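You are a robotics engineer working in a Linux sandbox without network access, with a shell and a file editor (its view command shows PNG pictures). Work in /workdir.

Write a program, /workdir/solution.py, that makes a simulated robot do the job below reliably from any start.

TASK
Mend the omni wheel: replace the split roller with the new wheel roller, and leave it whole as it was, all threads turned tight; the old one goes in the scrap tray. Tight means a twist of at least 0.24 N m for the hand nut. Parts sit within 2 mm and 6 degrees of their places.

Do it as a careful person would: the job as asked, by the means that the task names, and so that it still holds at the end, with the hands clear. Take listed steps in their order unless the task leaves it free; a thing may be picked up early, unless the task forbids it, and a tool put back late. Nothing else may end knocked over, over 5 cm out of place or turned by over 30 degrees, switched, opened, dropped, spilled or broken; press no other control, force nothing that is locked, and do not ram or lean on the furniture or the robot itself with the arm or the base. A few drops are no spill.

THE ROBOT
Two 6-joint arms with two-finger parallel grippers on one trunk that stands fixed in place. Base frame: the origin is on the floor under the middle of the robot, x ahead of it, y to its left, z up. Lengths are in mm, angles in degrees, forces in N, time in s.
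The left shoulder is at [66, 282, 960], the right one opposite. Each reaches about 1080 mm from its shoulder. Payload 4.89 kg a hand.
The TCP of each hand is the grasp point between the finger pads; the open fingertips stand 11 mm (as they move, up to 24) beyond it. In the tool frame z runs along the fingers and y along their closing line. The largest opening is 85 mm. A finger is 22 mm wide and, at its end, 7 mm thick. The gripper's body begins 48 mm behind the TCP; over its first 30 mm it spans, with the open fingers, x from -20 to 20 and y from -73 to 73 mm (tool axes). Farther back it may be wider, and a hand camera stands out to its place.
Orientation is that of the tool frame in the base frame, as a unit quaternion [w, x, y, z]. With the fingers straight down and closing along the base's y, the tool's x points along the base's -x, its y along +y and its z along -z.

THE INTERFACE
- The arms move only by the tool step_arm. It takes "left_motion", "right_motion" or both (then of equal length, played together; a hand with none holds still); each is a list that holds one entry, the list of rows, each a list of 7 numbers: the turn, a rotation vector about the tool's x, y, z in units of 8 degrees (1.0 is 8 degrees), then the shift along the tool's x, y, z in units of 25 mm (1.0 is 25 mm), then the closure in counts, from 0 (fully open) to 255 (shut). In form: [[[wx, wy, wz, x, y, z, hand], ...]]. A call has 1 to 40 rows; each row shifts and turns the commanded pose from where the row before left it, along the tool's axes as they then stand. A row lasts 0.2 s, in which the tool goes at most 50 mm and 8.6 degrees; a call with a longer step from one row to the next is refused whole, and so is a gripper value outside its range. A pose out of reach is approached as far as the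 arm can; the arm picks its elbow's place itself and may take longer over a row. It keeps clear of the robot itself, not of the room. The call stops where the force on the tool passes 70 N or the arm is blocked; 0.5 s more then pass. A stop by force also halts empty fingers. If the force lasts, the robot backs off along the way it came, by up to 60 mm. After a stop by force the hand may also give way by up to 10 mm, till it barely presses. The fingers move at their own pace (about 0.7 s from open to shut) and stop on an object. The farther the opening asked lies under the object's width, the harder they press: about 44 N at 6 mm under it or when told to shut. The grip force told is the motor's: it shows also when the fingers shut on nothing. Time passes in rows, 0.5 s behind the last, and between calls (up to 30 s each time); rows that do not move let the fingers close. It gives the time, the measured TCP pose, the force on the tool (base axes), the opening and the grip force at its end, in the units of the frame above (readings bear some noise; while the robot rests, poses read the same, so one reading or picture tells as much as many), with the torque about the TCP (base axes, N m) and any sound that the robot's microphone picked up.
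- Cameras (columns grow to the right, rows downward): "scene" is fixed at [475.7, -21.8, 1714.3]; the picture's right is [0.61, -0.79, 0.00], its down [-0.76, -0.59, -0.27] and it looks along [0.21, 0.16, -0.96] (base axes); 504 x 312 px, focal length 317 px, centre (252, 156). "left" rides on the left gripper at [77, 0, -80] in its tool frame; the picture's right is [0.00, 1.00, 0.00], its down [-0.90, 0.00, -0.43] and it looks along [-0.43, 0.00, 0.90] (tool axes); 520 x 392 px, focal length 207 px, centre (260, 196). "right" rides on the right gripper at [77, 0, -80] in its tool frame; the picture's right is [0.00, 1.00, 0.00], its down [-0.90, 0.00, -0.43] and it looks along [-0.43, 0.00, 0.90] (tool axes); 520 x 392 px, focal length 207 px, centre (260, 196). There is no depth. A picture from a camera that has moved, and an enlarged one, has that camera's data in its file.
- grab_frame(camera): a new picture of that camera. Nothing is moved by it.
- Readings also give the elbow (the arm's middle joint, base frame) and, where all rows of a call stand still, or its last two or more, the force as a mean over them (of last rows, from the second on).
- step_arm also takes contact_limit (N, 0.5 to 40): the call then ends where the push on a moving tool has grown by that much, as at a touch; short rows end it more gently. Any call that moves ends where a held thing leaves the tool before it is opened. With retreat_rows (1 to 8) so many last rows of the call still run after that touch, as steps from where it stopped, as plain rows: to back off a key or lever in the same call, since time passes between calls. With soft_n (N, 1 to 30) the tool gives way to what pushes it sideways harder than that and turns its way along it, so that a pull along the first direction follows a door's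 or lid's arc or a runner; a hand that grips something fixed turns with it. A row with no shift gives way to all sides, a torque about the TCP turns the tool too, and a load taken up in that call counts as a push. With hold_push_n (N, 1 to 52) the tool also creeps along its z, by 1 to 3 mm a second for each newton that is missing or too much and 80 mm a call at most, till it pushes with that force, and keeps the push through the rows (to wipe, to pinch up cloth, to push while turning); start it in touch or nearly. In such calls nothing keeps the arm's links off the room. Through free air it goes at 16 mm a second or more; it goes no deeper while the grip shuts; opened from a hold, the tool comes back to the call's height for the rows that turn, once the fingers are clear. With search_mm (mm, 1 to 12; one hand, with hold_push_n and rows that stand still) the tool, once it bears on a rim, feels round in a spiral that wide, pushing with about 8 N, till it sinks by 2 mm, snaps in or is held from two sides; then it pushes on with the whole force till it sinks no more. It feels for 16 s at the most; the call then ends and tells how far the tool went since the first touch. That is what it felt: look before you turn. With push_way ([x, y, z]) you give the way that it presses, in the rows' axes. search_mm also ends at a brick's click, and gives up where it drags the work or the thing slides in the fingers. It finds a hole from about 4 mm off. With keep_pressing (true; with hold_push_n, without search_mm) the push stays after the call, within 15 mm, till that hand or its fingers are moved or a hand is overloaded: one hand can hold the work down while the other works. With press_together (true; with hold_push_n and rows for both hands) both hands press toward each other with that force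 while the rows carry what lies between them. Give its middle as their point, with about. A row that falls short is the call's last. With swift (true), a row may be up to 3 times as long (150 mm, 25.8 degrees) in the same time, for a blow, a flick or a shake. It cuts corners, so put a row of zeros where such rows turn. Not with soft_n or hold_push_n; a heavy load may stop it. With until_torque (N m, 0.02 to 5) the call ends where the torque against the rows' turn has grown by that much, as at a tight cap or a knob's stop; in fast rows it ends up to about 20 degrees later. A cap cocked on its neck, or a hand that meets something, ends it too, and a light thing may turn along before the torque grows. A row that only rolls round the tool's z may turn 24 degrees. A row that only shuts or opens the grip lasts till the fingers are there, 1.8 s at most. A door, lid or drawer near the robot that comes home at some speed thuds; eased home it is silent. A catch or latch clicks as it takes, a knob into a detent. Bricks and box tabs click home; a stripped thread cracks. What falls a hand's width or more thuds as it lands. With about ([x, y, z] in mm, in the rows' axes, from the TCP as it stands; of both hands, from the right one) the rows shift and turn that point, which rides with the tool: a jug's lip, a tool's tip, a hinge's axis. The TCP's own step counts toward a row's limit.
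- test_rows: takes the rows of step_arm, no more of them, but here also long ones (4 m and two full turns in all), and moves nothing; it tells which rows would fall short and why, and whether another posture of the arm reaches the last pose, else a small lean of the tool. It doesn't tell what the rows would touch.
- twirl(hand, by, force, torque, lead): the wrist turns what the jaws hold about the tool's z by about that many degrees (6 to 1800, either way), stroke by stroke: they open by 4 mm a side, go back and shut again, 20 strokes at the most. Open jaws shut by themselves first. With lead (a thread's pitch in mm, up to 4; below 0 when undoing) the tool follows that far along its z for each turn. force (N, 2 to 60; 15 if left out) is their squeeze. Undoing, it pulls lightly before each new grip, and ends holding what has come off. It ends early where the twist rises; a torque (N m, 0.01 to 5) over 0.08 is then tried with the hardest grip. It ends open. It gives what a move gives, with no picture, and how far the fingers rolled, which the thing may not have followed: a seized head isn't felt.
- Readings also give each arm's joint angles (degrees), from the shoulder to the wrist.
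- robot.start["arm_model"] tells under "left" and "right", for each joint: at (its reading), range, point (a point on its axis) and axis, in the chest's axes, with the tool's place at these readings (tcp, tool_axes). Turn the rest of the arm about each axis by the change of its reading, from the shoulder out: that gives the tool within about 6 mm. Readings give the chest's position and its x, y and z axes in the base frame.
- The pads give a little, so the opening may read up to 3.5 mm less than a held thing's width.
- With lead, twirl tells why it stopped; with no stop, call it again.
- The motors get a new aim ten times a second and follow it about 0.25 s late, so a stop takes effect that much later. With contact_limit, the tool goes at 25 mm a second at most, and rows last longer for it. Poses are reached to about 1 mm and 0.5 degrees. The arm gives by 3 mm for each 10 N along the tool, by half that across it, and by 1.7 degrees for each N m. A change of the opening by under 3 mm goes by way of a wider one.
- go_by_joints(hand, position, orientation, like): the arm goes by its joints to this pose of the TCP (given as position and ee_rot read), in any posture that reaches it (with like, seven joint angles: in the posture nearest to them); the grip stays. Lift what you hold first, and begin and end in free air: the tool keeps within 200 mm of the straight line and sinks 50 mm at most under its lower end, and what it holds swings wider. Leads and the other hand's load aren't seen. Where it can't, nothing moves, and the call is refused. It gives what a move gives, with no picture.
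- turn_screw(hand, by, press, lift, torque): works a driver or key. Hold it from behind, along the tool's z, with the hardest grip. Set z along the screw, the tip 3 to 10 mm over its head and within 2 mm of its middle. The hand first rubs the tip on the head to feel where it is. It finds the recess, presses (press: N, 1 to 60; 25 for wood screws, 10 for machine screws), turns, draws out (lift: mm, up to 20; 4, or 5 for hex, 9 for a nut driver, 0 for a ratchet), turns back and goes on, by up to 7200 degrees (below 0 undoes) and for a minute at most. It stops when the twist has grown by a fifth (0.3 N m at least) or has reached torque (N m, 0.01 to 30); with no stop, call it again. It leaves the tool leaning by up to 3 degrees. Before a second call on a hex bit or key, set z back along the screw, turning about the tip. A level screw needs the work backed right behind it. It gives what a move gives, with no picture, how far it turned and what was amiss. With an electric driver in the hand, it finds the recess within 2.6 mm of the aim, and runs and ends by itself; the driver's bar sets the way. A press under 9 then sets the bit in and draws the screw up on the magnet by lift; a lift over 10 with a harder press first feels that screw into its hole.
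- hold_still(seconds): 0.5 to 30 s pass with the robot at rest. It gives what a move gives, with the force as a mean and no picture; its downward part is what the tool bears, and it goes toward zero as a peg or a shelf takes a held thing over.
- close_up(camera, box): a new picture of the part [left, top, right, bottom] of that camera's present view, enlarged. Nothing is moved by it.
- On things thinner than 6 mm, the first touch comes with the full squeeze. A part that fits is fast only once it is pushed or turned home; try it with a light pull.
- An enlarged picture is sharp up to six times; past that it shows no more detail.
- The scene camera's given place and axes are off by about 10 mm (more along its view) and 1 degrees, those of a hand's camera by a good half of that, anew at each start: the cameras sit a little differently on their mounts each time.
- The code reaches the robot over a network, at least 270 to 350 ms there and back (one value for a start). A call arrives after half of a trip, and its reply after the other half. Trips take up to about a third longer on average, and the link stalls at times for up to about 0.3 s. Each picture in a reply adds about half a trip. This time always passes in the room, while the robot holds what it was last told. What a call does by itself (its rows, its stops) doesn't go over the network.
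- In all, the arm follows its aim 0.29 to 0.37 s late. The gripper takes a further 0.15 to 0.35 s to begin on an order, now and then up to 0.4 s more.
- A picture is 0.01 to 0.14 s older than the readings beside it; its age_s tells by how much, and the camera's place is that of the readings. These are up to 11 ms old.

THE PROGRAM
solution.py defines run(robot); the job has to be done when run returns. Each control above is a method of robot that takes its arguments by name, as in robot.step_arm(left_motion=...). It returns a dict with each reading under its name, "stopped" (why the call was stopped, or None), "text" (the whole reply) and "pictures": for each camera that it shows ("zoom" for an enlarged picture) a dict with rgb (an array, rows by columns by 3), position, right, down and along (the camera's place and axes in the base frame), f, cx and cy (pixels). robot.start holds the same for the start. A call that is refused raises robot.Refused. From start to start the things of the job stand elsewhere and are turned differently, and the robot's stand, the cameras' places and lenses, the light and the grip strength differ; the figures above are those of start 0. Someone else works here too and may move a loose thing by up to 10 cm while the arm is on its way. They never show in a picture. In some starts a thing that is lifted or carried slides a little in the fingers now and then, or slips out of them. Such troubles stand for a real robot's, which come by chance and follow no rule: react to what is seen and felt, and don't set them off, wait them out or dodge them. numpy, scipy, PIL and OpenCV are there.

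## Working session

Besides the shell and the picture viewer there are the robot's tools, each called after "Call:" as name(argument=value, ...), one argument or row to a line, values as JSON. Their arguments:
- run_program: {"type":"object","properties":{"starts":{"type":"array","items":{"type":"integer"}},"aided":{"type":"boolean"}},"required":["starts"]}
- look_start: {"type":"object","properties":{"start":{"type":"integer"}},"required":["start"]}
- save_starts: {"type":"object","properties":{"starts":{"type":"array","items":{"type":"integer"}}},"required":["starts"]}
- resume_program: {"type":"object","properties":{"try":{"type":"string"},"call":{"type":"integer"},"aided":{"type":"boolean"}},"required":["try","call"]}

Start 0 reads:
time: 0.0
left_position: [562.4, 309.4, 1099.9]
left_ee_rot: [0.0, 0.0, 1.0, 0.0]
left_ft_force: [-0.5, -0.4, -0.5]
left_ft_torque: [0.0, 0.02, -0.03]
left_width: 85.2
left_gripper_force: 0.0
left_joint angles: [-2.7, 0.9, 0.0, 95.4, 96.3, 90.0, -2.7]
left_elbow: [66.5, 412.9, 1383.6]
right_position: [506.9, -239.2, 1033.0]
right_ee_rot: [0.0, 0.001, 1.0, 0.0]
right_ft_force: [0.9, -0.5, -0.1]
right_ft_torque: [0.0, -0.01, 0.01]
right_width: 85.2
right_gripper_force: 0.1
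right_joint angles: [5.9, -1.8, 0.0, 108.0, 106.3, 90.0, 5.9]
right_elbow: [45.6, -416.6, 1383.4]
chest position: [-0.0, 0.1, 960.2]
chest axes: [[1.0, -0.0004, 0.0], [0.0004, 1.0, 0.0], [0.0, 0.0, 1.0]]
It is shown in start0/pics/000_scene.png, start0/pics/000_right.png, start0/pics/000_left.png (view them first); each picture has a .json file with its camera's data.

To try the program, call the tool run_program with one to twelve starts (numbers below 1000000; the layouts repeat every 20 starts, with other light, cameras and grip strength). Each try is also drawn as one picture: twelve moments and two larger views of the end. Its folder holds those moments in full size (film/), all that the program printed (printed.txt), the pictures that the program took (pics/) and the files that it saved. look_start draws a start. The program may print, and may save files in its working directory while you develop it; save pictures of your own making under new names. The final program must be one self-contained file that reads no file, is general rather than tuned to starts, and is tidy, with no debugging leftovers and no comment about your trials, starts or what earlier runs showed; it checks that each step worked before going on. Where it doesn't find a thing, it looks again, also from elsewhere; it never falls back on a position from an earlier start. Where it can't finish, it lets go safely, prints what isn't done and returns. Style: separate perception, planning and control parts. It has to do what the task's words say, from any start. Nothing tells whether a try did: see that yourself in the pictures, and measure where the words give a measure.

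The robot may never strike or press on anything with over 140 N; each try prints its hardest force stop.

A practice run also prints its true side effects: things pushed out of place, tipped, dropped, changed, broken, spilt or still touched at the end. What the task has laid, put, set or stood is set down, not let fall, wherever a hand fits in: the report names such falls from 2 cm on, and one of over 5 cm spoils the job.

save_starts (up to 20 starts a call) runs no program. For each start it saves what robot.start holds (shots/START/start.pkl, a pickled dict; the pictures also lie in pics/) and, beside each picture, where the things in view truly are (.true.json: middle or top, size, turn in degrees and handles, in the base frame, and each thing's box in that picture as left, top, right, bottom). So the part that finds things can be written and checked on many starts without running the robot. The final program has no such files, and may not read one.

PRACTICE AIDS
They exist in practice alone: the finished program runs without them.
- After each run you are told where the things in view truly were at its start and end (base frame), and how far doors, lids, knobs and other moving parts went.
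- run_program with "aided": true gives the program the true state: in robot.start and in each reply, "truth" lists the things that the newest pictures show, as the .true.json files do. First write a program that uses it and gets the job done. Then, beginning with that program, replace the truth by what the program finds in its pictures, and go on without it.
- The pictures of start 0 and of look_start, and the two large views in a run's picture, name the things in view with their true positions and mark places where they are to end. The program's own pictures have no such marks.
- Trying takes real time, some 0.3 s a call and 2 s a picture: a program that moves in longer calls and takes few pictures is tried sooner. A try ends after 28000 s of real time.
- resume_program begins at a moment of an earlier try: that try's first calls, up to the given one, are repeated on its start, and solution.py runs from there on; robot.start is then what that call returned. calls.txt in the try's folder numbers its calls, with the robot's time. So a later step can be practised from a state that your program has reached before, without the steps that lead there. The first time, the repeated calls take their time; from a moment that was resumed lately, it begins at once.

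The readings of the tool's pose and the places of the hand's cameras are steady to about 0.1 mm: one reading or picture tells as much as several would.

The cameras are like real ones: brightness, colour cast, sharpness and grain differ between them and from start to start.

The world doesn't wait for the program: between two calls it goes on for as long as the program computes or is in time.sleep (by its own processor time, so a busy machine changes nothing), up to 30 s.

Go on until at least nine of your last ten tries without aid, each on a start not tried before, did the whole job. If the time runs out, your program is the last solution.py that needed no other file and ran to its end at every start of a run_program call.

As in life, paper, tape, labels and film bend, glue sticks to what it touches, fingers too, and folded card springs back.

```bash
cd /workdir; ls -laR . | head -50; cat start0/pics/*.json; nproc; free -g
```

```text
.:
total 16
drwxr-xr-x  4 agent agent 4096 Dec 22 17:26 .
drwxr-xr-x 22 root  root  4096 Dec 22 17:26 ..
drwxr-xr-x  2 agent agent 4096 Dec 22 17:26 pics
drwxr-xr-x  3 agent agent 4096 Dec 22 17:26 start0

./pics:
total 8
drwxr-xr-x 2 agent agent 4096 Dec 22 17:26 .
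drwxr-xr-x 4 agent agent 4096 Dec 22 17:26 ..

./start0:
total 12
drwxr-xr-x 3 agent agent 4096 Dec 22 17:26 .
drwxr-xr-x 4 agent agent 4096 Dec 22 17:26 ..
drwxr-xr-x 2 agent agent 4096 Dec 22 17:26 pics

./start0/pics:
total 752
drwxr-xr-x 2 agent agent   4096 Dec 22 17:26 .
drwxr-xr-x 3 agent agent   4096 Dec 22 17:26 ..
-rw-r--r-- 1 agent agent    193 Jan  1  1970 000_left.json
-rw-r--r-- 1 agent agent 270597 Jan  1  1970 000_left.png
-rw-r--r-- 1 agent agent    191 Jan  1  1970 000_right.json
-rw-r--r-- 1 agent agent 234777 Jan  1  1970 000_right.png
-rw-r--r-- 1 agent agent    193 Jan  1  1970 000_scene.json
-rw-r--r-- 1 agent agent 234442 Jan  1  1970 000_scene.png
{"position": [486.5, 309.5, 1180.0], "right": [-0.0011, 1.0, 0.0002], "down": [0.9025, 0.0009, 0.4309], "along": [0.4309, 0.0006, -0.9025], "f": 207.4, "cx": 260.0, "cy": 196.0, "age_s": 0.018}{"position": [429.4, -239.5, 1114.0], "right": [-0.0007, 1.0, 0.0005], "down": [0.9024, 0.0004, 0.431], "along": [0.431, 0.0008, -0.9024], "f": 207.4, "cx": 260.0, "cy": 196.0, "age_s": 0.04}{"position": [475.7, -21.8, 1714.3], "right": [0.608, -0.7939, 0.0], "down": [-0.7644, -0.5855, -0.27], "along": [0.2144, 0.1642, -0.9629], "f": 316.9, "cx": 252.0, "cy": 156.0, "age_s": 0.099}2
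               total        used        free      shared  buff/cache   available
Mem:               3           0           3           0           0           3
Swap:              0           0           0
```

View /workdir/start0/pics/000_scene.png

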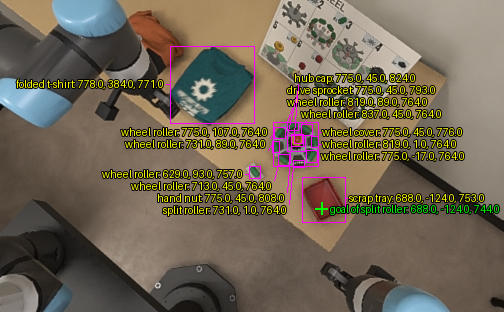

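View /workdir/start0/pics/000_right.png

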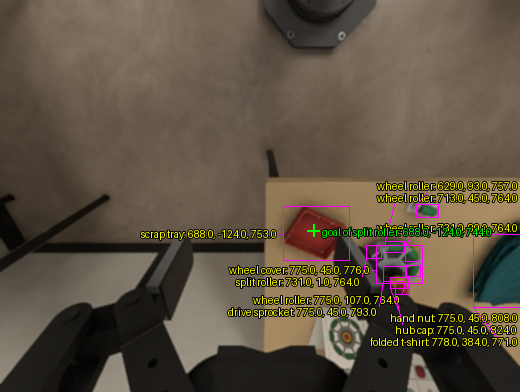

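View /workdir/start0/pics/000_left.png

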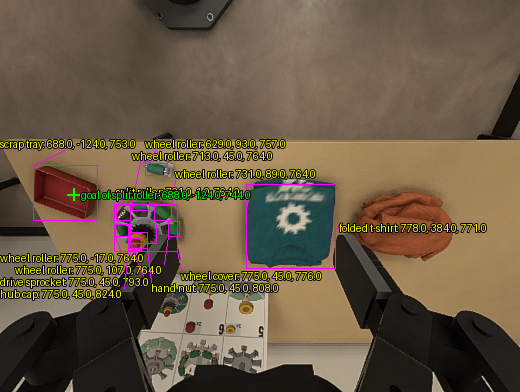

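Call:
save_starts(
  starts=[0,1,2,3,4,5,6,7,8,9,10,11,12,13,14,15,16,17,18,19],
)

```text
shots/0: start.pkl, pics/000_scene.true.json, pics/000_right.true.json, pics/000_left.true.json
shots/1: start.pkl, pics/000_scene.true.json, pics/000_right.true.json, pics/000_left.true.json
shots/2: start.pkl, pics/000_scene.true.json, pics/000_right.true.json, pics/000_left.true.json
shots/3: start.pkl, pics/000_scene.true.json, pics/000_right.true.json, pics/000_left.true.json
shots/4: start.pkl, pics/000_scene.true.json, pics/000_right.true.json, pics/000_left.true.json
shots/5: start.pkl, pics/000_scene.true.json, pics/000_right.true.json, pics/000_left.true.json
shots/6: start.pkl, pics/000_scene.true.json, pics/000_right.true.json, pics/000_left.true.json
shots/7: start.pkl, pics/000_scene.true.json, pics/000_right.true.json, pics/000_left.true.json
shots/8: start.pkl, pics/000_scene.true.json, pics/000_right.true.json, pics/000_left.true.json
shots/9: start.pkl, pics/000_scene.true.json, pics/000_right.true.json, pics/000_left.true.json
shots/10: start.pkl, pics/000_scene.true.json, pics/000_right.true.json, pics/000_left.true.json
shots/11: start.pkl, pics/000_scene.true.json, pics/000_right.true.json, pics/000_left.true.json
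shots/12: start.pkl, pics/000_scene.true.json, pics/000_right.true.json, pics/000_left.true.json
shots/13: start.pkl, pics/000_scene.true.json, pics/000_right.true.json, pics/000_left.true.json
shots/14: start.pkl, pics/000_scene.true.json, pics/000_right.true.json, pics/000_left.true.json
shots/15: start.pkl, pics/000_scene.true.json, pics/000_right.true.json, pics/000_left.true.json
shots/16: start.pkl, pics/000_scene.true.json, pics/000_right.true.json, pics/000_left.true.json
shots/17: start.pkl, pics/000_scene.true.json, pics/000_right.true.json, pics/000_left.true.json
shots/18: start.pkl, pics/000_scene.true.json, pics/000_right.true.json, pics/000_left.true.json
shots/19: start.pkl, pics/000_scene.true.json, pics/000_right.true.json, pics/000_left.true.json
```

```bash
cd /workdir; ls -R shots/0; cat shots/0/pics/000_scene.true.json; python3 -c "
import pickle
d=pickle.load(open('shots/0/start.pkl','rb'))
for k,v in d.items():
    if k=='pictures':
        for c,p in v.items(): print(c,{a:(b if a!='rgb' else b.shape) for a,b in p.items()})
    else: print(k,repr(v))
"; python3 -V; pip list 2>/dev/null
```

```text
shots/0:
pics
start.pkl

shots/0/pics:
000_left.json
000_left.png
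000_left.true.json
000_right.json
000_right.png
000_right.true.json
000_scene.json
000_scene.png
000_scene.true.json
{"time_s": 0.0, "things": [{"name": "wheel roller", "centre": [775.0, -17.0, 764.0], "size": [44.0, 22.0, 22.0], "yaw": 0.0, "tilt": 0, "foot_top_z": [753.0, 775.0], "box": [306, 150, 317, 162]}, {"name": "wheel roller", "centre": [819.0, 1.0, 764.0], "size": [44.0, 22.0, 22.0], "yaw": 45.0, "tilt": 0, "foot_top_z": [753.0, 775.0], "box": [311, 136, 318, 147]}, {"name": "wheel roller", "centre": [837.0, 45.0, 764.0], "size": [44.0, 22.0, 22.0], "yaw": 90.0, "tilt": 0, "foot_top_z": [753.0, 775.0], "box": [301, 124, 312, 135]}, {"name": "wheel roller", "centre": [819.0, 89.0, 764.0], "size": [44.0, 22.0, 22.0], "yaw": 135.0, "tilt": 0, "foot_top_z": [753.0, 775.0], "box": [287, 122, 298, 130]}, {"name": "wheel roller", "centre": [775.0, 107.0, 764.0], "size": [44.0, 22.0, 22.0], "yaw": 180.0, "tilt": 0, "foot_top_z": [753.0, 775.0], "box": [274, 127, 285, 138]}, {"name": "wheel roller", "centre": [731.0, 89.0, 764.0], "size": [44.0, 22.0, 22.0], "yaw": -135.0, "tilt": 0, "foot_top_z": [753.0, 775.0], "box": [272, 141, 279, 152]}, {"name": "wheel roller", "centre": [713.0, 45.0, 764.0], "size": [44.0, 22.0, 22.0], "yaw": -90.0, "tilt": 0, "foot_top_z": [753.0, 775.0], "box": [278, 154, 289, 165]}, {"name": "wheel roller", "centre": [629.0, 93.0, 757.0], "size": [44.0, 22.0, 22.0], "yaw": -107.0, "tilt": 15, "foot_top_z": [744.0, 770.0], "box": [249, 166, 260, 178]}, {"name": "wheel cover", "centre": [775.0, 45.0, 776.0], "size": [137.0, 137.0, 18.0], "yaw": -90.0, "tilt": 0, "foot_top_z": [767.0, 785.0], "box": [273, 122, 318, 166]}, {"name": "drive sprocket", "centre": [775.0, 45.0, 793.0], "size": [54.0, 54.0, 16.0], "yaw": -90.0, "tilt": 0, "foot_top_z":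 [785.0, 801.0], "box": [287, 135, 305, 151]}, {"name": "hand nut", "centre": [775.0, 45.0, 808.0], "size": [36.0, 36.0, 14.0], "yaw": -90.0, "tilt": 0, "foot_top_z": [801.0, 815.0], "box": [291, 134, 303, 146]}, {"name": "hub cap", "centre": [775.0, 45.0, 824.0], "size": [22.0, 22.0, 15.0], "yaw": -90.0, "tilt": 0, "foot_top_z": [817.0, 831.0], "box": [294, 134, 302, 143]}, {"name": "split roller", "centre": [731.0, 1.0, 764.0], "size": [44.0, 22.0, 22.0], "yaw": -45.0, "tilt": 0, "foot_top_z": [753.0, 775.0], "box": [293, 160, 304, 167]}, {"name": "omni scrap", "top": [688.0, -124.0, 744.0], "size": [104.0, 84.0], "yaw": 63.0}, {"name": "scrap tray", "centre": [688.0, -124.0, 753.0], "size": [110.0, 90.0, 26.0], "yaw": 63.0, "tilt": 0, "foot_top_z": [740.0, 766.0], "box": [302, 177, 345, 222]}, {"name": "folded t-shirt", "centre": [778.0, 384.0, 771.0], "size": [215.0, 244.0, 21.0], "yaw": -89.0, "tilt": 0, "foot_top_z": [761.0, 781.0], "box": [170, 46, 254, 123]}]}stopped None
text 'time: 0.0\nleft_position: [562.4, 309.4, 1099.9]\nleft_ee_rot: [0.0, 0.0, 1.0, 0.0]\nleft_ft_force: [-0.5, -0.4, -0.5]\nleft_ft_torque: [0.0, 0.02, -0.03]\nleft_width: 85.2\nleft_gripper_force: 0.0\nleft_joint angles: [-2.7, 0.9, 0.0, 95.4, 96.3, 90.0, -2.7]\nleft_elbow: [66.5, 412.9, 1383.6]\nright_position: [506.9, -239.2, 1033.0]\nright_ee_rot: [0.0, 0.001, 1.0, 0.0]\nright_ft_force: [0.9, -0.5, -0.1]\nright_ft_torque: [0.0, -0.01, 0.01]\nright_width: 85.2\nright_gripper_force: 0.1\nright_joint angles: [5.9, -1.8, 0.0, 108.0, 106.3, 90.0, 5.9]\nright_elbow: [45.6, -416.6, 1383.4]\nchest position: [-0.0, 0.1, 960.2]\nchest axes: [[1.0, -0.0004, 0.0], [0.0004, 1.0, 0.0], [0.0, 0.0, 1.0]]'
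time 0.0
left_position [562.4, 309.4, 1099.9]
left_ee_rot [0.0, 0.0, 1.0, 0.0]
left_ft_force [-0.5, -0.4, -0.5]
left_ft_torque [0.0, 0.02, -0.03]
left_width 85.2
left_gripper_force 0.0
left_joint angles [-2.7, 0.9, 0.0, 95.4, 96.3, 90.0, -2.7]
left_elbow [66.5, 412.9, 1383.6]
right_position [506.9, -239.2, 1033.0]
right_ee_rot [0.0, 0.001, 1.0, 0.0]
right_ft_force [0.9, -0.5, -0.1]
right_ft_torque [0.0, -0.01, 0.01]
right_width 85.2
right_gripper_force 0.1
right_joint angles [5.9, -1.8, 0.0, 108.0, 106.3, 90.0, 5.9]
right_elbow [45.6, -416.6, 1383.4]
chest position [-0.0, 0.1, 960.2]
chest axes [[1.0, -0.0004, 0.0], [0.0004, 1.0, 0.0], [0.0, 0.0, 1.0]]
scene {'position': array([ 475.7,  -21.8, 1714.3]), 'right': array([ 0.608 , -0.7939,  0.    ]), 'down': array([-0.7644, -0.5855, -0.27  ]), 'along': array([ 0.2144,  0.1642, -0.9629]), 'f': 316.9, 'cx': 252.0, 'cy': 156.0, 'age_s': 0.099, 'rgb': (312, 504, 3)}
right {'position': array([ 429.4, -239.5, 1114. ]), 'right': array([-7.e-04,  1.e+00,  5.e-04]), 'down': array([9.024e-01, 4.000e-04, 4.310e-01]), 'along': array([ 4.310e-01,  8.000e-04, -9.024e-01]), 'f': 207.4, 'cx': 260.0, 'cy': 196.0, 'age_s': 0.04, 'rgb': (392, 520, 3)}
left {'position': array([ 486.5,  309.5, 1180. ]), 'right': array([-1.1e-03,  1.0e+00,  2.0e-04]), 'down': array([9.025e-01, 9.000e-04, 4.309e-01]), 'along': array([ 4.309e-01,  6.000e-04, -9.025e-01]), 'f': 207.4, 'cx': 260.0, 'cy': 196.0, 'age_s': 0.018, 'rgb': (392, 520, 3)}
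arm_model {'left': {'at': [-2.7, 0.93, 0.0, 95.38, 96.31, 90.0, -2.72], 'range': [[-170.0, 170.0], [-95.0, 112.0], [0.0, 0.0], [2.0, 164.0], [-66.0, 273.0], [-170.0, 170.0], [-175.0, 175.0]], 'point': [[60.0, 420.0, 0.0], [66.5, 282.2, 0.0], [66.5, 282.2, 0.0], [67.2, 413.3, 424.9], [456.4, 431.7, 381.9], [462.4, 304.8, 381.9], [562.3, 309.5, 281.9]], 'axis': [[0.0, 0.0, -1.0], [-0.047, 0.9989, 0.0], [0.0, 0.0, 0.0], [-0.047, 0.9989, 0.0], [0.047, -0.9989, 0.0], [0.9989, 0.047, 0.0001], [-0.0001, 0.0, 1.0]], 'slides': [False, False, False, False, False, False, False], 'tcp': [562.3, 309.5, 139.8], 'tool_axes': [[-1.0, 0.0004, -0.0001], [0.0004, 1.0, 0.0], [0.0001, 0.0, -1.0]]}, 'right': {'at': [5.91, -1.76, 0.0, 108.03, 106.28, 89.99, 5.94], 'range': [[-170.0, 170.0], [-95.0, 112.0], [0.0, 0.0], [2.0, 164.0], [-66.0, 273.0], [-170.0, 170.0], [-175.0, 175.0]], 'point': [[60.0, -420.0, 0.0], [45.8, -282.7, 0.0], [45.8, -282.7, 0.0], [46.3, -414.4, 424.8], [420.6, -375.6, 315.0], [407.5, -249.3, 315.0], [507.0, -239.0, 215.0]], 'axis': [[0.0, 0.0, 1.0], [-0.103, 0.9947, 0.0], [0.0, 0.0, 0.0], [-0.103, 0.9947, 0.0], [0.103, -0.9947, 0.0], [-0.9947, -0.103, -0.0001], [0.0, 0.0002, -1.0]], 'slides': [False, False, False, False, False, False, False], 'tcp': [507.0, -239.0, 72.9], 'tool_axes': [[-1.0, 0.0005, 0.0], [0.0005, 1.0, 0.0002], [0.0, 0.0002, -1.0]]}}
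Python 3.13.15
```

```bash
cd /workdir; cat > tools_list.py <<'E'
import json,pickle,numpy as np
for s in range(20):
    d=pickle.load(open(f'shots/{s}/start.pkl','rb'))
    th={}
    for c in ['scene','left','right']:
        for t in json.load(open(f'shots/{s}/pics/000_{c}.true.json'))['things']:
            k=(t['name'],tuple(t.get('centre',t.get('top'))))
            th[k]=t
    print('== start',s,d['left_position'],d['right_position'],d['chest position'],d['pictures']['scene']['position'])
    n=0
    for k,t in th.items():
        if t['name']=='wheel roller' and t['tilt']==0: n+=1; continue
        print('   ',t['name'],k[1],t['size'],t['yaw'],t.get('tilt'),t.get('foot_top_z'))
    print('    rollers',n)
E
python3 tools_list.py; python3 -c "
import numpy,scipy,cv2,PIL;print(numpy.__version__,scipy.__version__,cv2.__version__,PIL.__version__)
import matplotlib"
```

```text
== start 0 [562.4, 309.4, 1099.9] [506.9, -239.2, 1033.0] [-0.0, 0.1, 960.2] [ 475.7  -21.8 1714.3]
    wheel roller (629.0, 93.0, 757.0) [44.0, 22.0, 22.0] -107.0 15 [744.0, 770.0]
    wheel cover (775.0, 45.0, 776.0) [137.0, 137.0, 18.0] -90.0 0 [767.0, 785.0]
    drive sprocket (775.0, 45.0, 793.0) [54.0, 54.0, 16.0] -90.0 0 [785.0, 801.0]
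    hand nut (775.0, 45.0, 808.0) [36.0, 36.0, 14.0] -90.0 0 [801.0, 815.0]
    hub cap (775.0, 45.0, 824.0) [22.0, 22.0, 15.0] -90.0 0 [817.0, 831.0]
    split roller (731.0, 1.0, 764.0) [44.0, 22.0, 22.0] -45.0 0 [753.0, 775.0]
    omni scrap (688.0, -124.0, 744.0) [104.0, 84.0] 63.0 None None
    scrap tray (688.0, -124.0, 753.0) [110.0, 90.0, 26.0] 63.0 0 [740.0, 766.0]
    folded t-shirt (778.0, 384.0, 771.0) [215.0, 244.0, 21.0] -89.0 0 [761.0, 781.0]
    rollers 7
== start 1 [575.7, 273.1, 1055.1] [657.7, -351.7, 1105.9] [0.0, 0.1, 960.1] [ 368.2   60.  1683.9]
    wheel roller (827.0, 3.0, 757.0) [44.0, 22.0, 22.0] -120.0 15 [744.0, 770.0]
    wheel cover (686.0, 14.0, 776.0) [137.0, 137.0, 18.0] -135.0 0 [767.0, 785.0]
    drive sprocket (686.0, 14.0, 793.0) [54.0, 54.0, 16.0] -135.0 0 [785.0, 801.0]
    hand nut (686.0, 14.0, 808.0) [36.0, 36.0, 14.0] -135.0 0 [801.0, 815.0]
    hub cap (686.0, 14.0, 824.0) [22.0, 22.0, 15.0] -135.0 0 [817.0, 831.0]
    split roller (624.0, 14.0, 764.0) [44.0, 22.0, 22.0] -90.0 0 [753.0, 775.0]
    omni scrap (595.0, -122.0, 744.0) [104.0, 84.0] -169.0 None None
    wheel leaflet (866.0, -207.0, 873.0) [420.0, 193.0, 265.0] -144.0 0 [740.0, 1005.0]
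    wheel hub (686.0, 14.0, 789.0) [137.0, 137.0, 74.0] -135.0 0 [752.0, 825.0]
    rollers 7
== start 2 [524.7, 197.0, 1063.4] [624.8, -259.6, 1079.8] [0.0, 0.1, 959.9] [ 235.2   -3.7 1982.1]
    wheel roller (622.0, 220.0, 757.0) [44.0, 22.0, 22.0] -170.0 15 [744.0, 770.0]
    wheel cover (580.0, 49.0, 776.0) [137.0, 137.0, 18.0] -135.0 0 [767.0, 785.0]
    drive sprocket (580.0, 49.0, 793.0) [54.0, 54.0, 16.0] -135.0 0 [785.0, 801.0]
    hand nut (580.0, 49.0, 808.0) [36.0, 36.0, 14.0] -135.0 0 [801.0, 815.0]
    hub cap (580.0, 49.0, 824.0) [22.0, 22.0, 15.0] -135.0 0 [817.0, 831.0]
    split roller (518.0, 49.0, 764.0) [44.0, 22.0, 22.0] -90.0 0 [753.0, 775.0]
    omni scrap (491.0, -120.0, 744.0) [104.0, 84.0] -149.0 None None
    roller cradle (622.0, 219.0, 749.0) [56.0, 32.0, 18.0] -170.0 0 [740.0, 758.0]
    wheel hub (580.0, 49.0, 789.0) [137.0, 137.0, 74.0] -135.0 0 [752.0, 825.0]
    rollers 7
== start 3 [700.9, 377.7, 1008.6] [590.6, -220.6, 1055.3] [-0.1, 0.1, 960.0] [ -89.2 -113.8 1369.6]
    wheel roller (734.0, 131.0, 757.0) [44.0, 22.0, 22.0] -124.0 15 [744.0, 770.0]
    wheel cover (580.0, 49.0, 776.0) [137.0, 137.0, 18.0] -135.0 0 [767.0, 785.0]
    drive sprocket (580.0, 49.0, 793.0) [54.0, 54.0, 16.0] -135.0 0 [785.0, 801.0]
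    hand nut (580.0, 49.0, 808.0) [36.0, 36.0, 14.0] -135.0 0 [801.0, 815.0]
    hub cap (580.0, 49.0, 824.0) [22.0, 22.0, 15.0] -135.0 0 [817.0, 831.0]
    split roller (518.0, 49.0, 764.0) [44.0, 22.0, 22.0] -90.0 0 [753.0, 775.0]
    omni scrap (385.0, -25.0, 744.0) [104.0, 84.0] -137.0 None None
    folded t-shirt (821.0, 287.0, 771.0) [215.0, 244.0, 21.0] -134.0 0 [761.0, 781.0]
    folded t-shirt (822.0, 292.0, 750.0) [215.0, 244.0, 21.0] -136.0 0 [738.0, 762.0]
    rollers 7
== start 4 [550.5, 325.8, 1105.5] [525.3, -195.9, 1020.2] [0.1, 0.0, 960.0] [ 441.6  226.  1728.7]
    wheel roller (809.0, 108.0, 757.0) [44.0, 22.0, 22.0] -142.0 15 [744.0, 770.0]
    wheel cover (651.0, 49.0, 776.0) [137.0, 137.0, 18.0] -135.0 0 [767.0, 785.0]
    drive sprocket (651.0, 49.0, 793.0) [54.0, 54.0, 16.0] -135.0 0 [785.0, 801.0]
    hand nut (651.0, 49.0, 808.0) [36.0, 36.0, 14.0] -135.0 0 [801.0, 815.0]
    hub cap (651.0, 49.0, 824.0) [22.0, 22.0, 15.0] -135.0 0 [817.0, 831.0]
    split roller (589.0, 49.0, 764.0) [44.0, 22.0, 22.0] -90.0 0 [753.0, 775.0]
    omni scrap (469.0, -17.0, 744.0) [104.0, 84.0] -108.0 None None
    scrap tray (469.0, -17.0, 753.0) [110.0, 90.0, 26.0] -108.0 0 [740.0, 766.0]
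    wheel hub (651.0, 49.0, 789.0) [137.0, 137.0, 74.0] -135.0 0 [752.0, 825.0]
    rollers 7
== start 5 [545.2, 265.3, 1055.5] [608.0, -236.3, 1099.8] [-0.1, -0.0, 959.9] [ 349.6   87.7 1720.3]
    wheel roller (597.0, 229.0, 757.0) [44.0, 22.0, 22.0] -164.0 15 [744.0, 770.0]
    wheel cover (580.0, 49.0, 776.0) [137.0, 137.0, 18.0] -135.0 0 [767.0, 785.0]
    drive sprocket (580.0, 49.0, 793.0) [54.0, 54.0, 16.0] -135.0 0 [785.0, 801.0]
    hand nut (580.0, 49.0, 808.0) [36.0, 36.0, 14.0] -135.0 0 [801.0, 815.0]
    hub cap (580.0, 49.0, 824.0) [22.0, 22.0, 15.0] -135.0 0 [817.0, 831.0]
    split roller (518.0, 49.0, 764.0) [44.0, 22.0, 22.0] -90.0 0 [753.0, 775.0]
    omni scrap (497.0, 166.0, 744.0) [104.0, 84.0] 38.0 None None
    roller cradle (597.0, 228.0, 749.0) [56.0, 32.0, 18.0] -164.0 0 [740.0, 758.0]
    scrap tray (497.0, 166.0, 753.0) [110.0, 90.0, 26.0] 38.0 0 [740.0, 766.0]
    rollers 7
== start 6 [525.3, 323.5, 1033.6] [606.5, -213.3, 1023.7] [0.1, 0.1, 960.2] [ 420.   187.3 1721.4]
    wheel roller (609.0, 239.0, 757.0) [44.0, 22.0, 22.0] -126.0 15 [744.0, 770.0]
    wheel cover (544.0, 85.0, 776.0) [137.0, 137.0, 18.0] -135.0 0 [767.0, 785.0]
    drive sprocket (544.0, 85.0, 793.0) [54.0, 54.0, 16.0] -135.0 0 [785.0, 801.0]
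    hand nut (544.0, 85.0, 808.0) [36.0, 36.0, 14.0] -135.0 0 [801.0, 815.0]
    hub cap (544.0, 85.0, 824.0) [22.0, 22.0, 15.0] -135.0 0 [817.0, 831.0]
    split roller (482.0, 85.0, 764.0) [44.0, 22.0, 22.0] -90.0 0 [753.0, 775.0]
    omni scrap (379.0, -5.0, 744.0) [104.0, 84.0] -159.0 None None
    roller cradle (610.0, 239.0, 749.0) [56.0, 32.0, 18.0] -126.0 0 [740.0, 758.0]
    wheel leaflet (845.0, -89.0, 873.0) [420.0, 193.0, 265.0] -120.0 0 [740.0, 1005.0]
    rollers 7
== start 7 [538.3, 156.2, 1087.5] [666.1, -385.3, 1061.0] [0.0, 0.1, 959.9] [ 876.1  492.3 1492.2]
    wheel roller (684.0, 161.0, 757.0) [44.0, 22.0, 22.0] -159.0 15 [744.0, 770.0]
    wheel cover (615.0, 14.0, 776.0) [137.0, 137.0, 18.0] -135.0 0 [767.0, 785.0]
    drive sprocket (615.0, 14.0, 793.0) [54.0, 54.0, 16.0] -135.0 0 [785.0, 801.0]
    hand nut (615.0, 14.0, 808.0) [36.0, 36.0, 14.0] -135.0 0 [801.0, 815.0]
    hub cap (615.0, 14.0, 824.0) [22.0, 22.0, 15.0] -135.0 0 [817.0, 831.0]
    split roller (553.0, 14.0, 764.0) [44.0, 22.0, 22.0] -90.0 0 [753.0, 775.0]
    omni scrap (623.0, -190.0, 744.0) [104.0, 84.0] -160.0 None None
    wheel hub (615.0, 14.0, 789.0) [137.0, 137.0, 74.0] -135.0 0 [752.0, 825.0]
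    wheel leaflet (886.0, -221.0, 873.0) [420.0, 193.0, 265.0] -140.0 0 [740.0, 1005.0]
    rollers 7
== start 8 [566.3, 326.7, 1097.9] [644.1, -253.2, 1070.5] [0.2, 0.0, 960.0] [ 395.5  276.9 1702.8]
    wheel roller (778.0, 112.0, 757.0) [44.0, 22.0, 22.0] -172.0 15 [744.0, 770.0]
    wheel cover (615.0, 85.0, 776.0) [137.0, 137.0, 18.0] -135.0 0 [767.0, 785.0]
    drive sprocket (615.0, 85.0, 793.0) [54.0, 54.0, 16.0] -135.0 0 [785.0, 801.0]
    hand nut (615.0, 85.0, 808.0) [36.0, 36.0, 14.0] -135.0 0 [801.0, 815.0]
    hub cap (615.0, 85.0, 824.0) [22.0, 22.0, 15.0] -135.0 0 [817.0, 831.0]
    split roller (553.0, 85.0, 764.0) [44.0, 22.0, 22.0] -90.0 0 [753.0, 775.0]
    omni scrap (460.0, -16.0, 744.0) [104.0, 84.0] 163.0 None None
    wheel hub (615.0, 85.0, 789.0) [137.0, 137.0, 74.0] -135.0 0 [752.0, 825.0]
    wheel leaflet (905.0, -22.0, 873.0) [420.0, 193.0, 265.0] -136.0 0 [740.0, 1005.0]
    rollers 7
== start 9 [507.4, 237.9, 1101.1] [534.3, -169.7, 1078.4] [0.0, 0.0, 960.0] [ 459.8  105.5 1648.4]
    wheel roller (813.0, 162.0, 757.0) [44.0, 22.0, 22.0] -126.0 15 [744.0, 770.0]
    wheel cover (686.0, 85.0, 776.0) [137.0, 137.0, 18.0] -135.0 0 [767.0, 785.0]
    drive sprocket (686.0, 85.0, 793.0) [54.0, 54.0, 16.0] -135.0 0 [785.0, 801.0]
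    hand nut (686.0, 85.0, 808.0) [36.0, 36.0, 14.0] -135.0 0 [801.0, 815.0]
    hub cap (686.0, 85.0, 824.0) [22.0, 22.0, 15.0] -135.0 0 [817.0, 831.0]
    split roller (624.0, 85.0, 764.0) [44.0, 22.0, 22.0] -90.0 0 [753.0, 775.0]
    omni scrap (562.0, -52.0, 744.0) [104.0, 84.0] -132.0 None None
    scrap tray (562.0, -52.0, 753.0) [110.0, 90.0, 26.0] -132.0 0 [740.0, 766.0]
    wheel hub (686.0, 85.0, 789.0) [137.0, 137.0, 74.0] -135.0 0 [752.0, 825.0]
    rollers 7
== start 10 [557.1, 383.8, 1092.4] [614.0, -204.0, 1062.1] [-0.1, -0.0, 960.0] [ 379.2  304.8 1681.3]
    wheel roller (638.0, 165.0, 757.0) [44.0, 22.0, 22.0] -118.0 15 [744.0, 770.0]
    wheel cover (544.0, 85.0, 776.0) [137.0, 137.0, 18.0] -135.0 0 [767.0, 785.0]
    drive sprocket (544.0, 85.0, 793.0) [54.0, 54.0, 16.0] -135.0 0 [785.0, 801.0]
    hand nut (544.0, 85.0, 808.0) [36.0, 36.0, 14.0] -135.0 0 [801.0, 815.0]
    hub cap (544.0, 85.0, 824.0) [22.0, 22.0, 15.0] -135.0 0 [817.0, 831.0]
    split roller (482.0, 85.0, 764.0) [44.0, 22.0, 22.0] -90.0 0 [753.0, 775.0]
    omni scrap (395.0, -2.0, 744.0) [104.0, 84.0] 148.0 None None
    wheel leaflet (753.0, -155.0, 873.0) [420.0, 193.0, 265.0] -121.0 0 [740.0, 1005.0]
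    folded t-shirt (786.0, 323.0, 771.0) [215.0, 244.0, 21.0] -134.0 0 [761.0, 781.0]
    rollers 7
== start 11 [544.7, 283.4, 1064.9] [557.3, -227.4, 1067.5] [0.2, 0.0, 960.0] [ 624.1  313.  1688.5]
    wheel roller (604.0, 162.0, 757.0) [44.0, 22.0, 22.0] -150.0 15 [744.0, 770.0]
    wheel cover (651.0, 49.0, 776.0) [137.0, 137.0, 18.0] -135.0 0 [767.0, 785.0]
    drive sprocket (651.0, 49.0, 793.0) [54.0, 54.0, 16.0] -135.0 0 [785.0, 801.0]
    hand nut (651.0, 49.0, 808.0) [36.0, 36.0, 14.0] -135.0 0 [801.0, 815.0]
    hub cap (651.0, 49.0, 824.0) [22.0, 22.0, 15.0] -135.0 0 [817.0, 831.0]
    split roller (589.0, 49.0, 764.0) [44.0, 22.0, 22.0] -90.0 0 [753.0, 775.0]
    omni scrap (538.0, -61.0, 744.0) [104.0, 84.0] -118.0 None None
    roller cradle (604.0, 161.0, 749.0) [56.0, 32.0, 18.0] -150.0 0 [740.0, 758.0]
    scrap tray (538.0, -61.0, 753.0) [110.0, 90.0, 26.0] -118.0 0 [740.0, 766.0]
    rollers 7
== start 12 [525.2, 407.6, 1002.2] [554.1, -84.5, 1060.1] [-0.0, -0.1, 960.2] [ 528.9  375.1 1662.3]
    wheel roller (645.0, 227.0, 757.0) [44.0, 22.0, 22.0] -142.0 15 [744.0, 770.0]
    wheel cover (580.0, 120.0, 776.0) [137.0, 137.0, 18.0] -135.0 0 [767.0, 785.0]
    drive sprocket (580.0, 120.0, 793.0) [54.0, 54.0, 16.0] -135.0 0 [785.0, 801.0]
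    hand nut (580.0, 120.0, 808.0) [36.0, 36.0, 14.0] -135.0 0 [801.0, 815.0]
    hub cap (580.0, 120.0, 824.0) [22.0, 22.0, 15.0] -135.0 0 [817.0, 831.0]
    split roller (518.0, 120.0, 764.0) [44.0, 22.0, 22.0] -90.0 0 [753.0, 775.0]
    omni scrap (467.0, -34.0, 744.0) [104.0, 84.0] -145.0 None None
    scrap tray (467.0, -34.0, 753.0) [110.0, 90.0, 26.0] -145.0 0 [740.0, 766.0]
    roller cradle (646.0, 226.0, 749.0) [56.0, 32.0, 18.0] -142.0 0 [740.0, 758.0]
    rollers 7
== start 13 [474.2, -13.9, 1110.4] [465.9, -543.5, 1098.6] [0.0, 0.0, 960.1] [ 770.9 -140.3 1661.3]
    wheel roller (711.0, -401.0, 757.0) [44.0, 22.0, 22.0] -143.0 15 [744.0, 770.0]
    wheel cover (545.0, -325.0, 776.0) [137.0, 137.0, 18.0] -180.0 0 [767.0, 785.0]
    drive sprocket (545.0, -325.0, 793.0) [54.0, 54.0, 16.0] -180.0 0 [785.0, 801.0]
    hand nut (545.0, -325.0, 808.0) [36.0, 36.0, 14.0] -180.0 0 [801.0, 815.0]
    hub cap (545.0, -325.0, 824.0) [22.0, 22.0, 15.0] -180.0 0 [817.0, 831.0]
    split roller (501.0, -281.0, 764.0) [44.0, 22.0, 22.0] -135.0 0 [753.0, 775.0]
    omni scrap (384.0, -285.0, 744.0) [104.0, 84.0] 150.0 None None
    wheel leaflet (502.0, -671.0, 873.0) [420.0, 193.0, 265.0] 178.0 0 [740.0, 1005.0]
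    wheel hub (545.0, -325.0, 789.0) [137.0, 137.0, 74.0] -180.0 0 [752.0, 825.0]
    rollers 7
== start 14 [482.9, 284.7, 1102.6] [616.8, -211.1, 1040.5] [0.2, -0.1, 960.2] [ 488.2  121.4 1676.7]
    wheel roller (814.0, 194.0, 757.0) [44.0, 22.0, 22.0] -134.0 15 [744.0, 770.0]
    wheel cover (721.0, 49.0, 776.0) [137.0, 137.0, 18.0] -135.0 0 [767.0, 785.0]
    drive sprocket (721.0, 49.0, 793.0) [54.0, 54.0, 16.0] -135.0 0 [785.0, 801.0]
    hand nut (721.0, 49.0, 808.0) [36.0, 36.0, 14.0] -135.0 0 [801.0, 815.0]
    hub cap (721.0, 49.0, 824.0) [22.0, 22.0, 15.0] -135.0 0 [817.0, 831.0]
    split roller (659.0, 49.0, 764.0) [44.0, 22.0, 22.0] -90.0 0 [753.0, 775.0]
    omni scrap (530.0, -10.0, 744.0) [104.0, 84.0] -125.0 None None
    wheel leaflet (892.0, -154.0, 873.0) [420.0, 193.0, 265.0] -132.0 0 [740.0, 1005.0]
    scrap tray (530.0, -10.0, 753.0) [110.0, 90.0, 26.0] -125.0 0 [740.0, 766.0]
    rollers 7
== start 15 [483.0, 284.6, 1107.3] [640.5, -146.2, 1041.5] [-0.0, 0.0, 960.1] [ 143.7  147.2 1964.3]
    wheel roller (549.0, 193.0, 757.0) [44.0, 22.0, 22.0] -148.0 15 [744.0, 770.0]
    wheel cover (615.0, 85.0, 776.0) [137.0, 137.0, 18.0] -135.0 0 [767.0, 785.0]
    drive sprocket (615.0, 85.0, 793.0) [54.0, 54.0, 16.0] -135.0 0 [785.0, 801.0]
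    hand nut (615.0, 85.0, 808.0) [36.0, 36.0, 14.0] -135.0 0 [801.0, 815.0]
    hub cap (615.0, 85.0, 824.0) [22.0, 22.0, 15.0] -135.0 0 [817.0, 831.0]
    split roller (553.0, 85.0, 764.0) [44.0, 22.0, 22.0] -90.0 0 [753.0, 775.0]
    omni scrap (528.0, -64.0, 744.0) [104.0, 84.0] -154.0 None None
    wheel leaflet (855.0, -72.0, 873.0) [420.0, 193.0, 265.0] -137.0 0 [740.0, 1005.0]
    scrap tray (528.0, -64.0, 753.0) [110.0, 90.0, 26.0] -154.0 0 [740.0, 766.0]
    rollers 7
== start 16 [649.6, 396.3, 1006.7] [649.9, -235.5, 1083.2] [0.1, 0.1, 959.9] [ 371.4  108.1 1675.4]
    wheel roller (619.0, 244.0, 757.0) [44.0, 22.0, 22.0] -115.0 15 [744.0, 770.0]
    wheel cover (580.0, 49.0, 776.0) [137.0, 137.0, 18.0] -135.0 0 [767.0, 785.0]
    drive sprocket (580.0, 49.0, 793.0) [54.0, 54.0, 16.0] -135.0 0 [785.0, 801.0]
    hand nut (580.0, 49.0, 808.0) [36.0, 36.0, 14.0] -135.0 0 [801.0, 815.0]
    hub cap (580.0, 49.0, 824.0) [22.0, 22.0, 15.0] -135.0 0 [817.0, 831.0]
    split roller (518.0, 49.0, 764.0) [44.0, 22.0, 22.0] -90.0 0 [753.0, 775.0]
    omni scrap (505.0, -107.0, 744.0) [104.0, 84.0] 111.0 None None
    roller cradle (620.0, 244.0, 749.0) [56.0, 32.0, 18.0] -115.0 0 [740.0, 758.0]
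    folded t-shirt (821.0, 287.0, 771.0) [215.0, 244.0, 21.0] -134.0 0 [761.0, 781.0]
    rollers 7
== start 17 [607.8, 237.7, 1068.3] [520.0, -209.1, 1108.3] [-0.1, -0.0, 959.9] [ 472.3  110.7 1669.1]
    wheel roller (750.0, 116.0, 757.0) [44.0, 22.0, 22.0] -107.0 15 [744.0, 770.0]
    wheel cover (580.0, 49.0, 776.0) [137.0, 137.0, 18.0] -135.0 0 [767.0, 785.0]
    drive sprocket (580.0, 49.0, 793.0) [54.0, 54.0, 16.0] -135.0 0 [785.0, 801.0]
    hand nut (580.0, 49.0, 808.0) [36.0, 36.0, 14.0] -135.0 0 [801.0, 815.0]
    hub cap (580.0, 49.0, 824.0) [22.0, 22.0, 15.0] -135.0 0 [817.0, 831.0]
    split roller (518.0, 49.0, 764.0) [44.0, 22.0, 22.0] -90.0 0 [753.0, 775.0]
    omni scrap (506.0, -100.0, 744.0) [104.0, 84.0] -103.0 None None
    wheel hub (580.0, 49.0, 789.0) [137.0, 137.0, 74.0] -135.0 0 [752.0, 825.0]
    folded t-shirt (821.0, 287.0, 771.0) [215.0, 244.0, 21.0] -134.0 0 [761.0, 781.0]
    rollers 7
== start 18 [605.0, 284.4, 1001.3] [530.5, -179.7, 1107.5] [-0.1, 0.0, 960.0] [ 499.5   70.7 1721.5]
    wheel roller (729.0, 191.0, 757.0) [44.0, 22.0, 22.0] -134.0 15 [744.0, 770.0]
    wheel cover (686.0, 14.0, 776.0) [137.0, 137.0, 18.0] -135.0 0 [767.0, 785.0]
    drive sprocket (686.0, 14.0, 793.0) [54.0, 54.0, 16.0] -135.0 0 [785.0, 801.0]
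    hand nut (686.0, 14.0, 808.0) [36.0, 36.0, 14.0] -135.0 0 [801.0, 815.0]
    hub cap (686.0, 14.0, 824.0) [22.0, 22.0, 15.0] -135.0 0 [817.0, 831.0]
    split roller (624.0, 14.0, 764.0) [44.0, 22.0, 22.0] -90.0 0 [753.0, 775.0]
    omni scrap (626.0, -137.0, 744.0) [104.0, 84.0] -33.0 None None
    roller cradle (729.0, 190.0, 749.0) [56.0, 32.0, 18.0] -134.0 0 [740.0, 758.0]
    wheel hub (686.0, 14.0, 789.0) [137.0, 137.0, 74.0] -135.0 0 [752.0, 825.0]
    rollers 7
== start 19 [601.3, 378.3, 1025.2] [599.9, -231.2, 1109.5] [0.1, 0.1, 960.0] [ 282.8  -23.1 1662.3]
    wheel roller (728.0, 144.0, 757.0) [44.0, 22.0, 22.0] -145.0 15 [744.0, 770.0]
    wheel cover (544.0, 85.0, 776.0) [137.0, 137.0, 18.0] -135.0 0 [767.0, 785.0]
    drive sprocket (544.0, 85.0, 793.0) [54.0, 54.0, 16.0] -135.0 0 [785.0, 801.0]
    hand nut (544.0, 85.0, 808.0) [36.0, 36.0, 14.0] -135.0 0 [801.0, 815.0]
    hub cap (544.0, 85.0, 824.0) [22.0, 22.0, 15.0] -135.0 0 [817.0, 831.0]
    split roller (482.0, 85.0, 764.0) [44.0, 22.0, 22.0] -90.0 0 [753.0, 775.0]
    omni scrap (439.0, -29.0, 744.0) [104.0, 84.0] -116.0 None None
    folded t-shirt (786.0, 323.0, 771.0) [215.0, 244.0, 21.0] -134.0 0 [761.0, 781.0]
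    folded t-shirt (786.0, 327.0, 750.0) [215.0, 244.0, 21.0] -136.0 0 [738.0, 762.0]
    rollers 7
2.3.5 1.16.1 4.12.0 12.3.0Traceback (most recent call last):
  File "<string>", line 3, in <module>
    import matplotlib
ModuleNotFoundError: No module named 'matplotlib'
```

```bash
cd /workdir; mkdir -p v; python3 -c "
from PIL import Image
import pickle,numpy as np
for g in range(2):
    W=Image.new('RGB',(504*3,312*4))
    for i in range(10):
        s=g*10+i
        d=pickle.load(open(f'shots/{s}/start.pkl','rb'))
        W.paste(Image.fromarray(d['pictures']['scene']['rgb']),((i%3)*504,(i//3)*312))
    W.save(f'v/scenes{g}.png')
"
```

```text
(no output)
```

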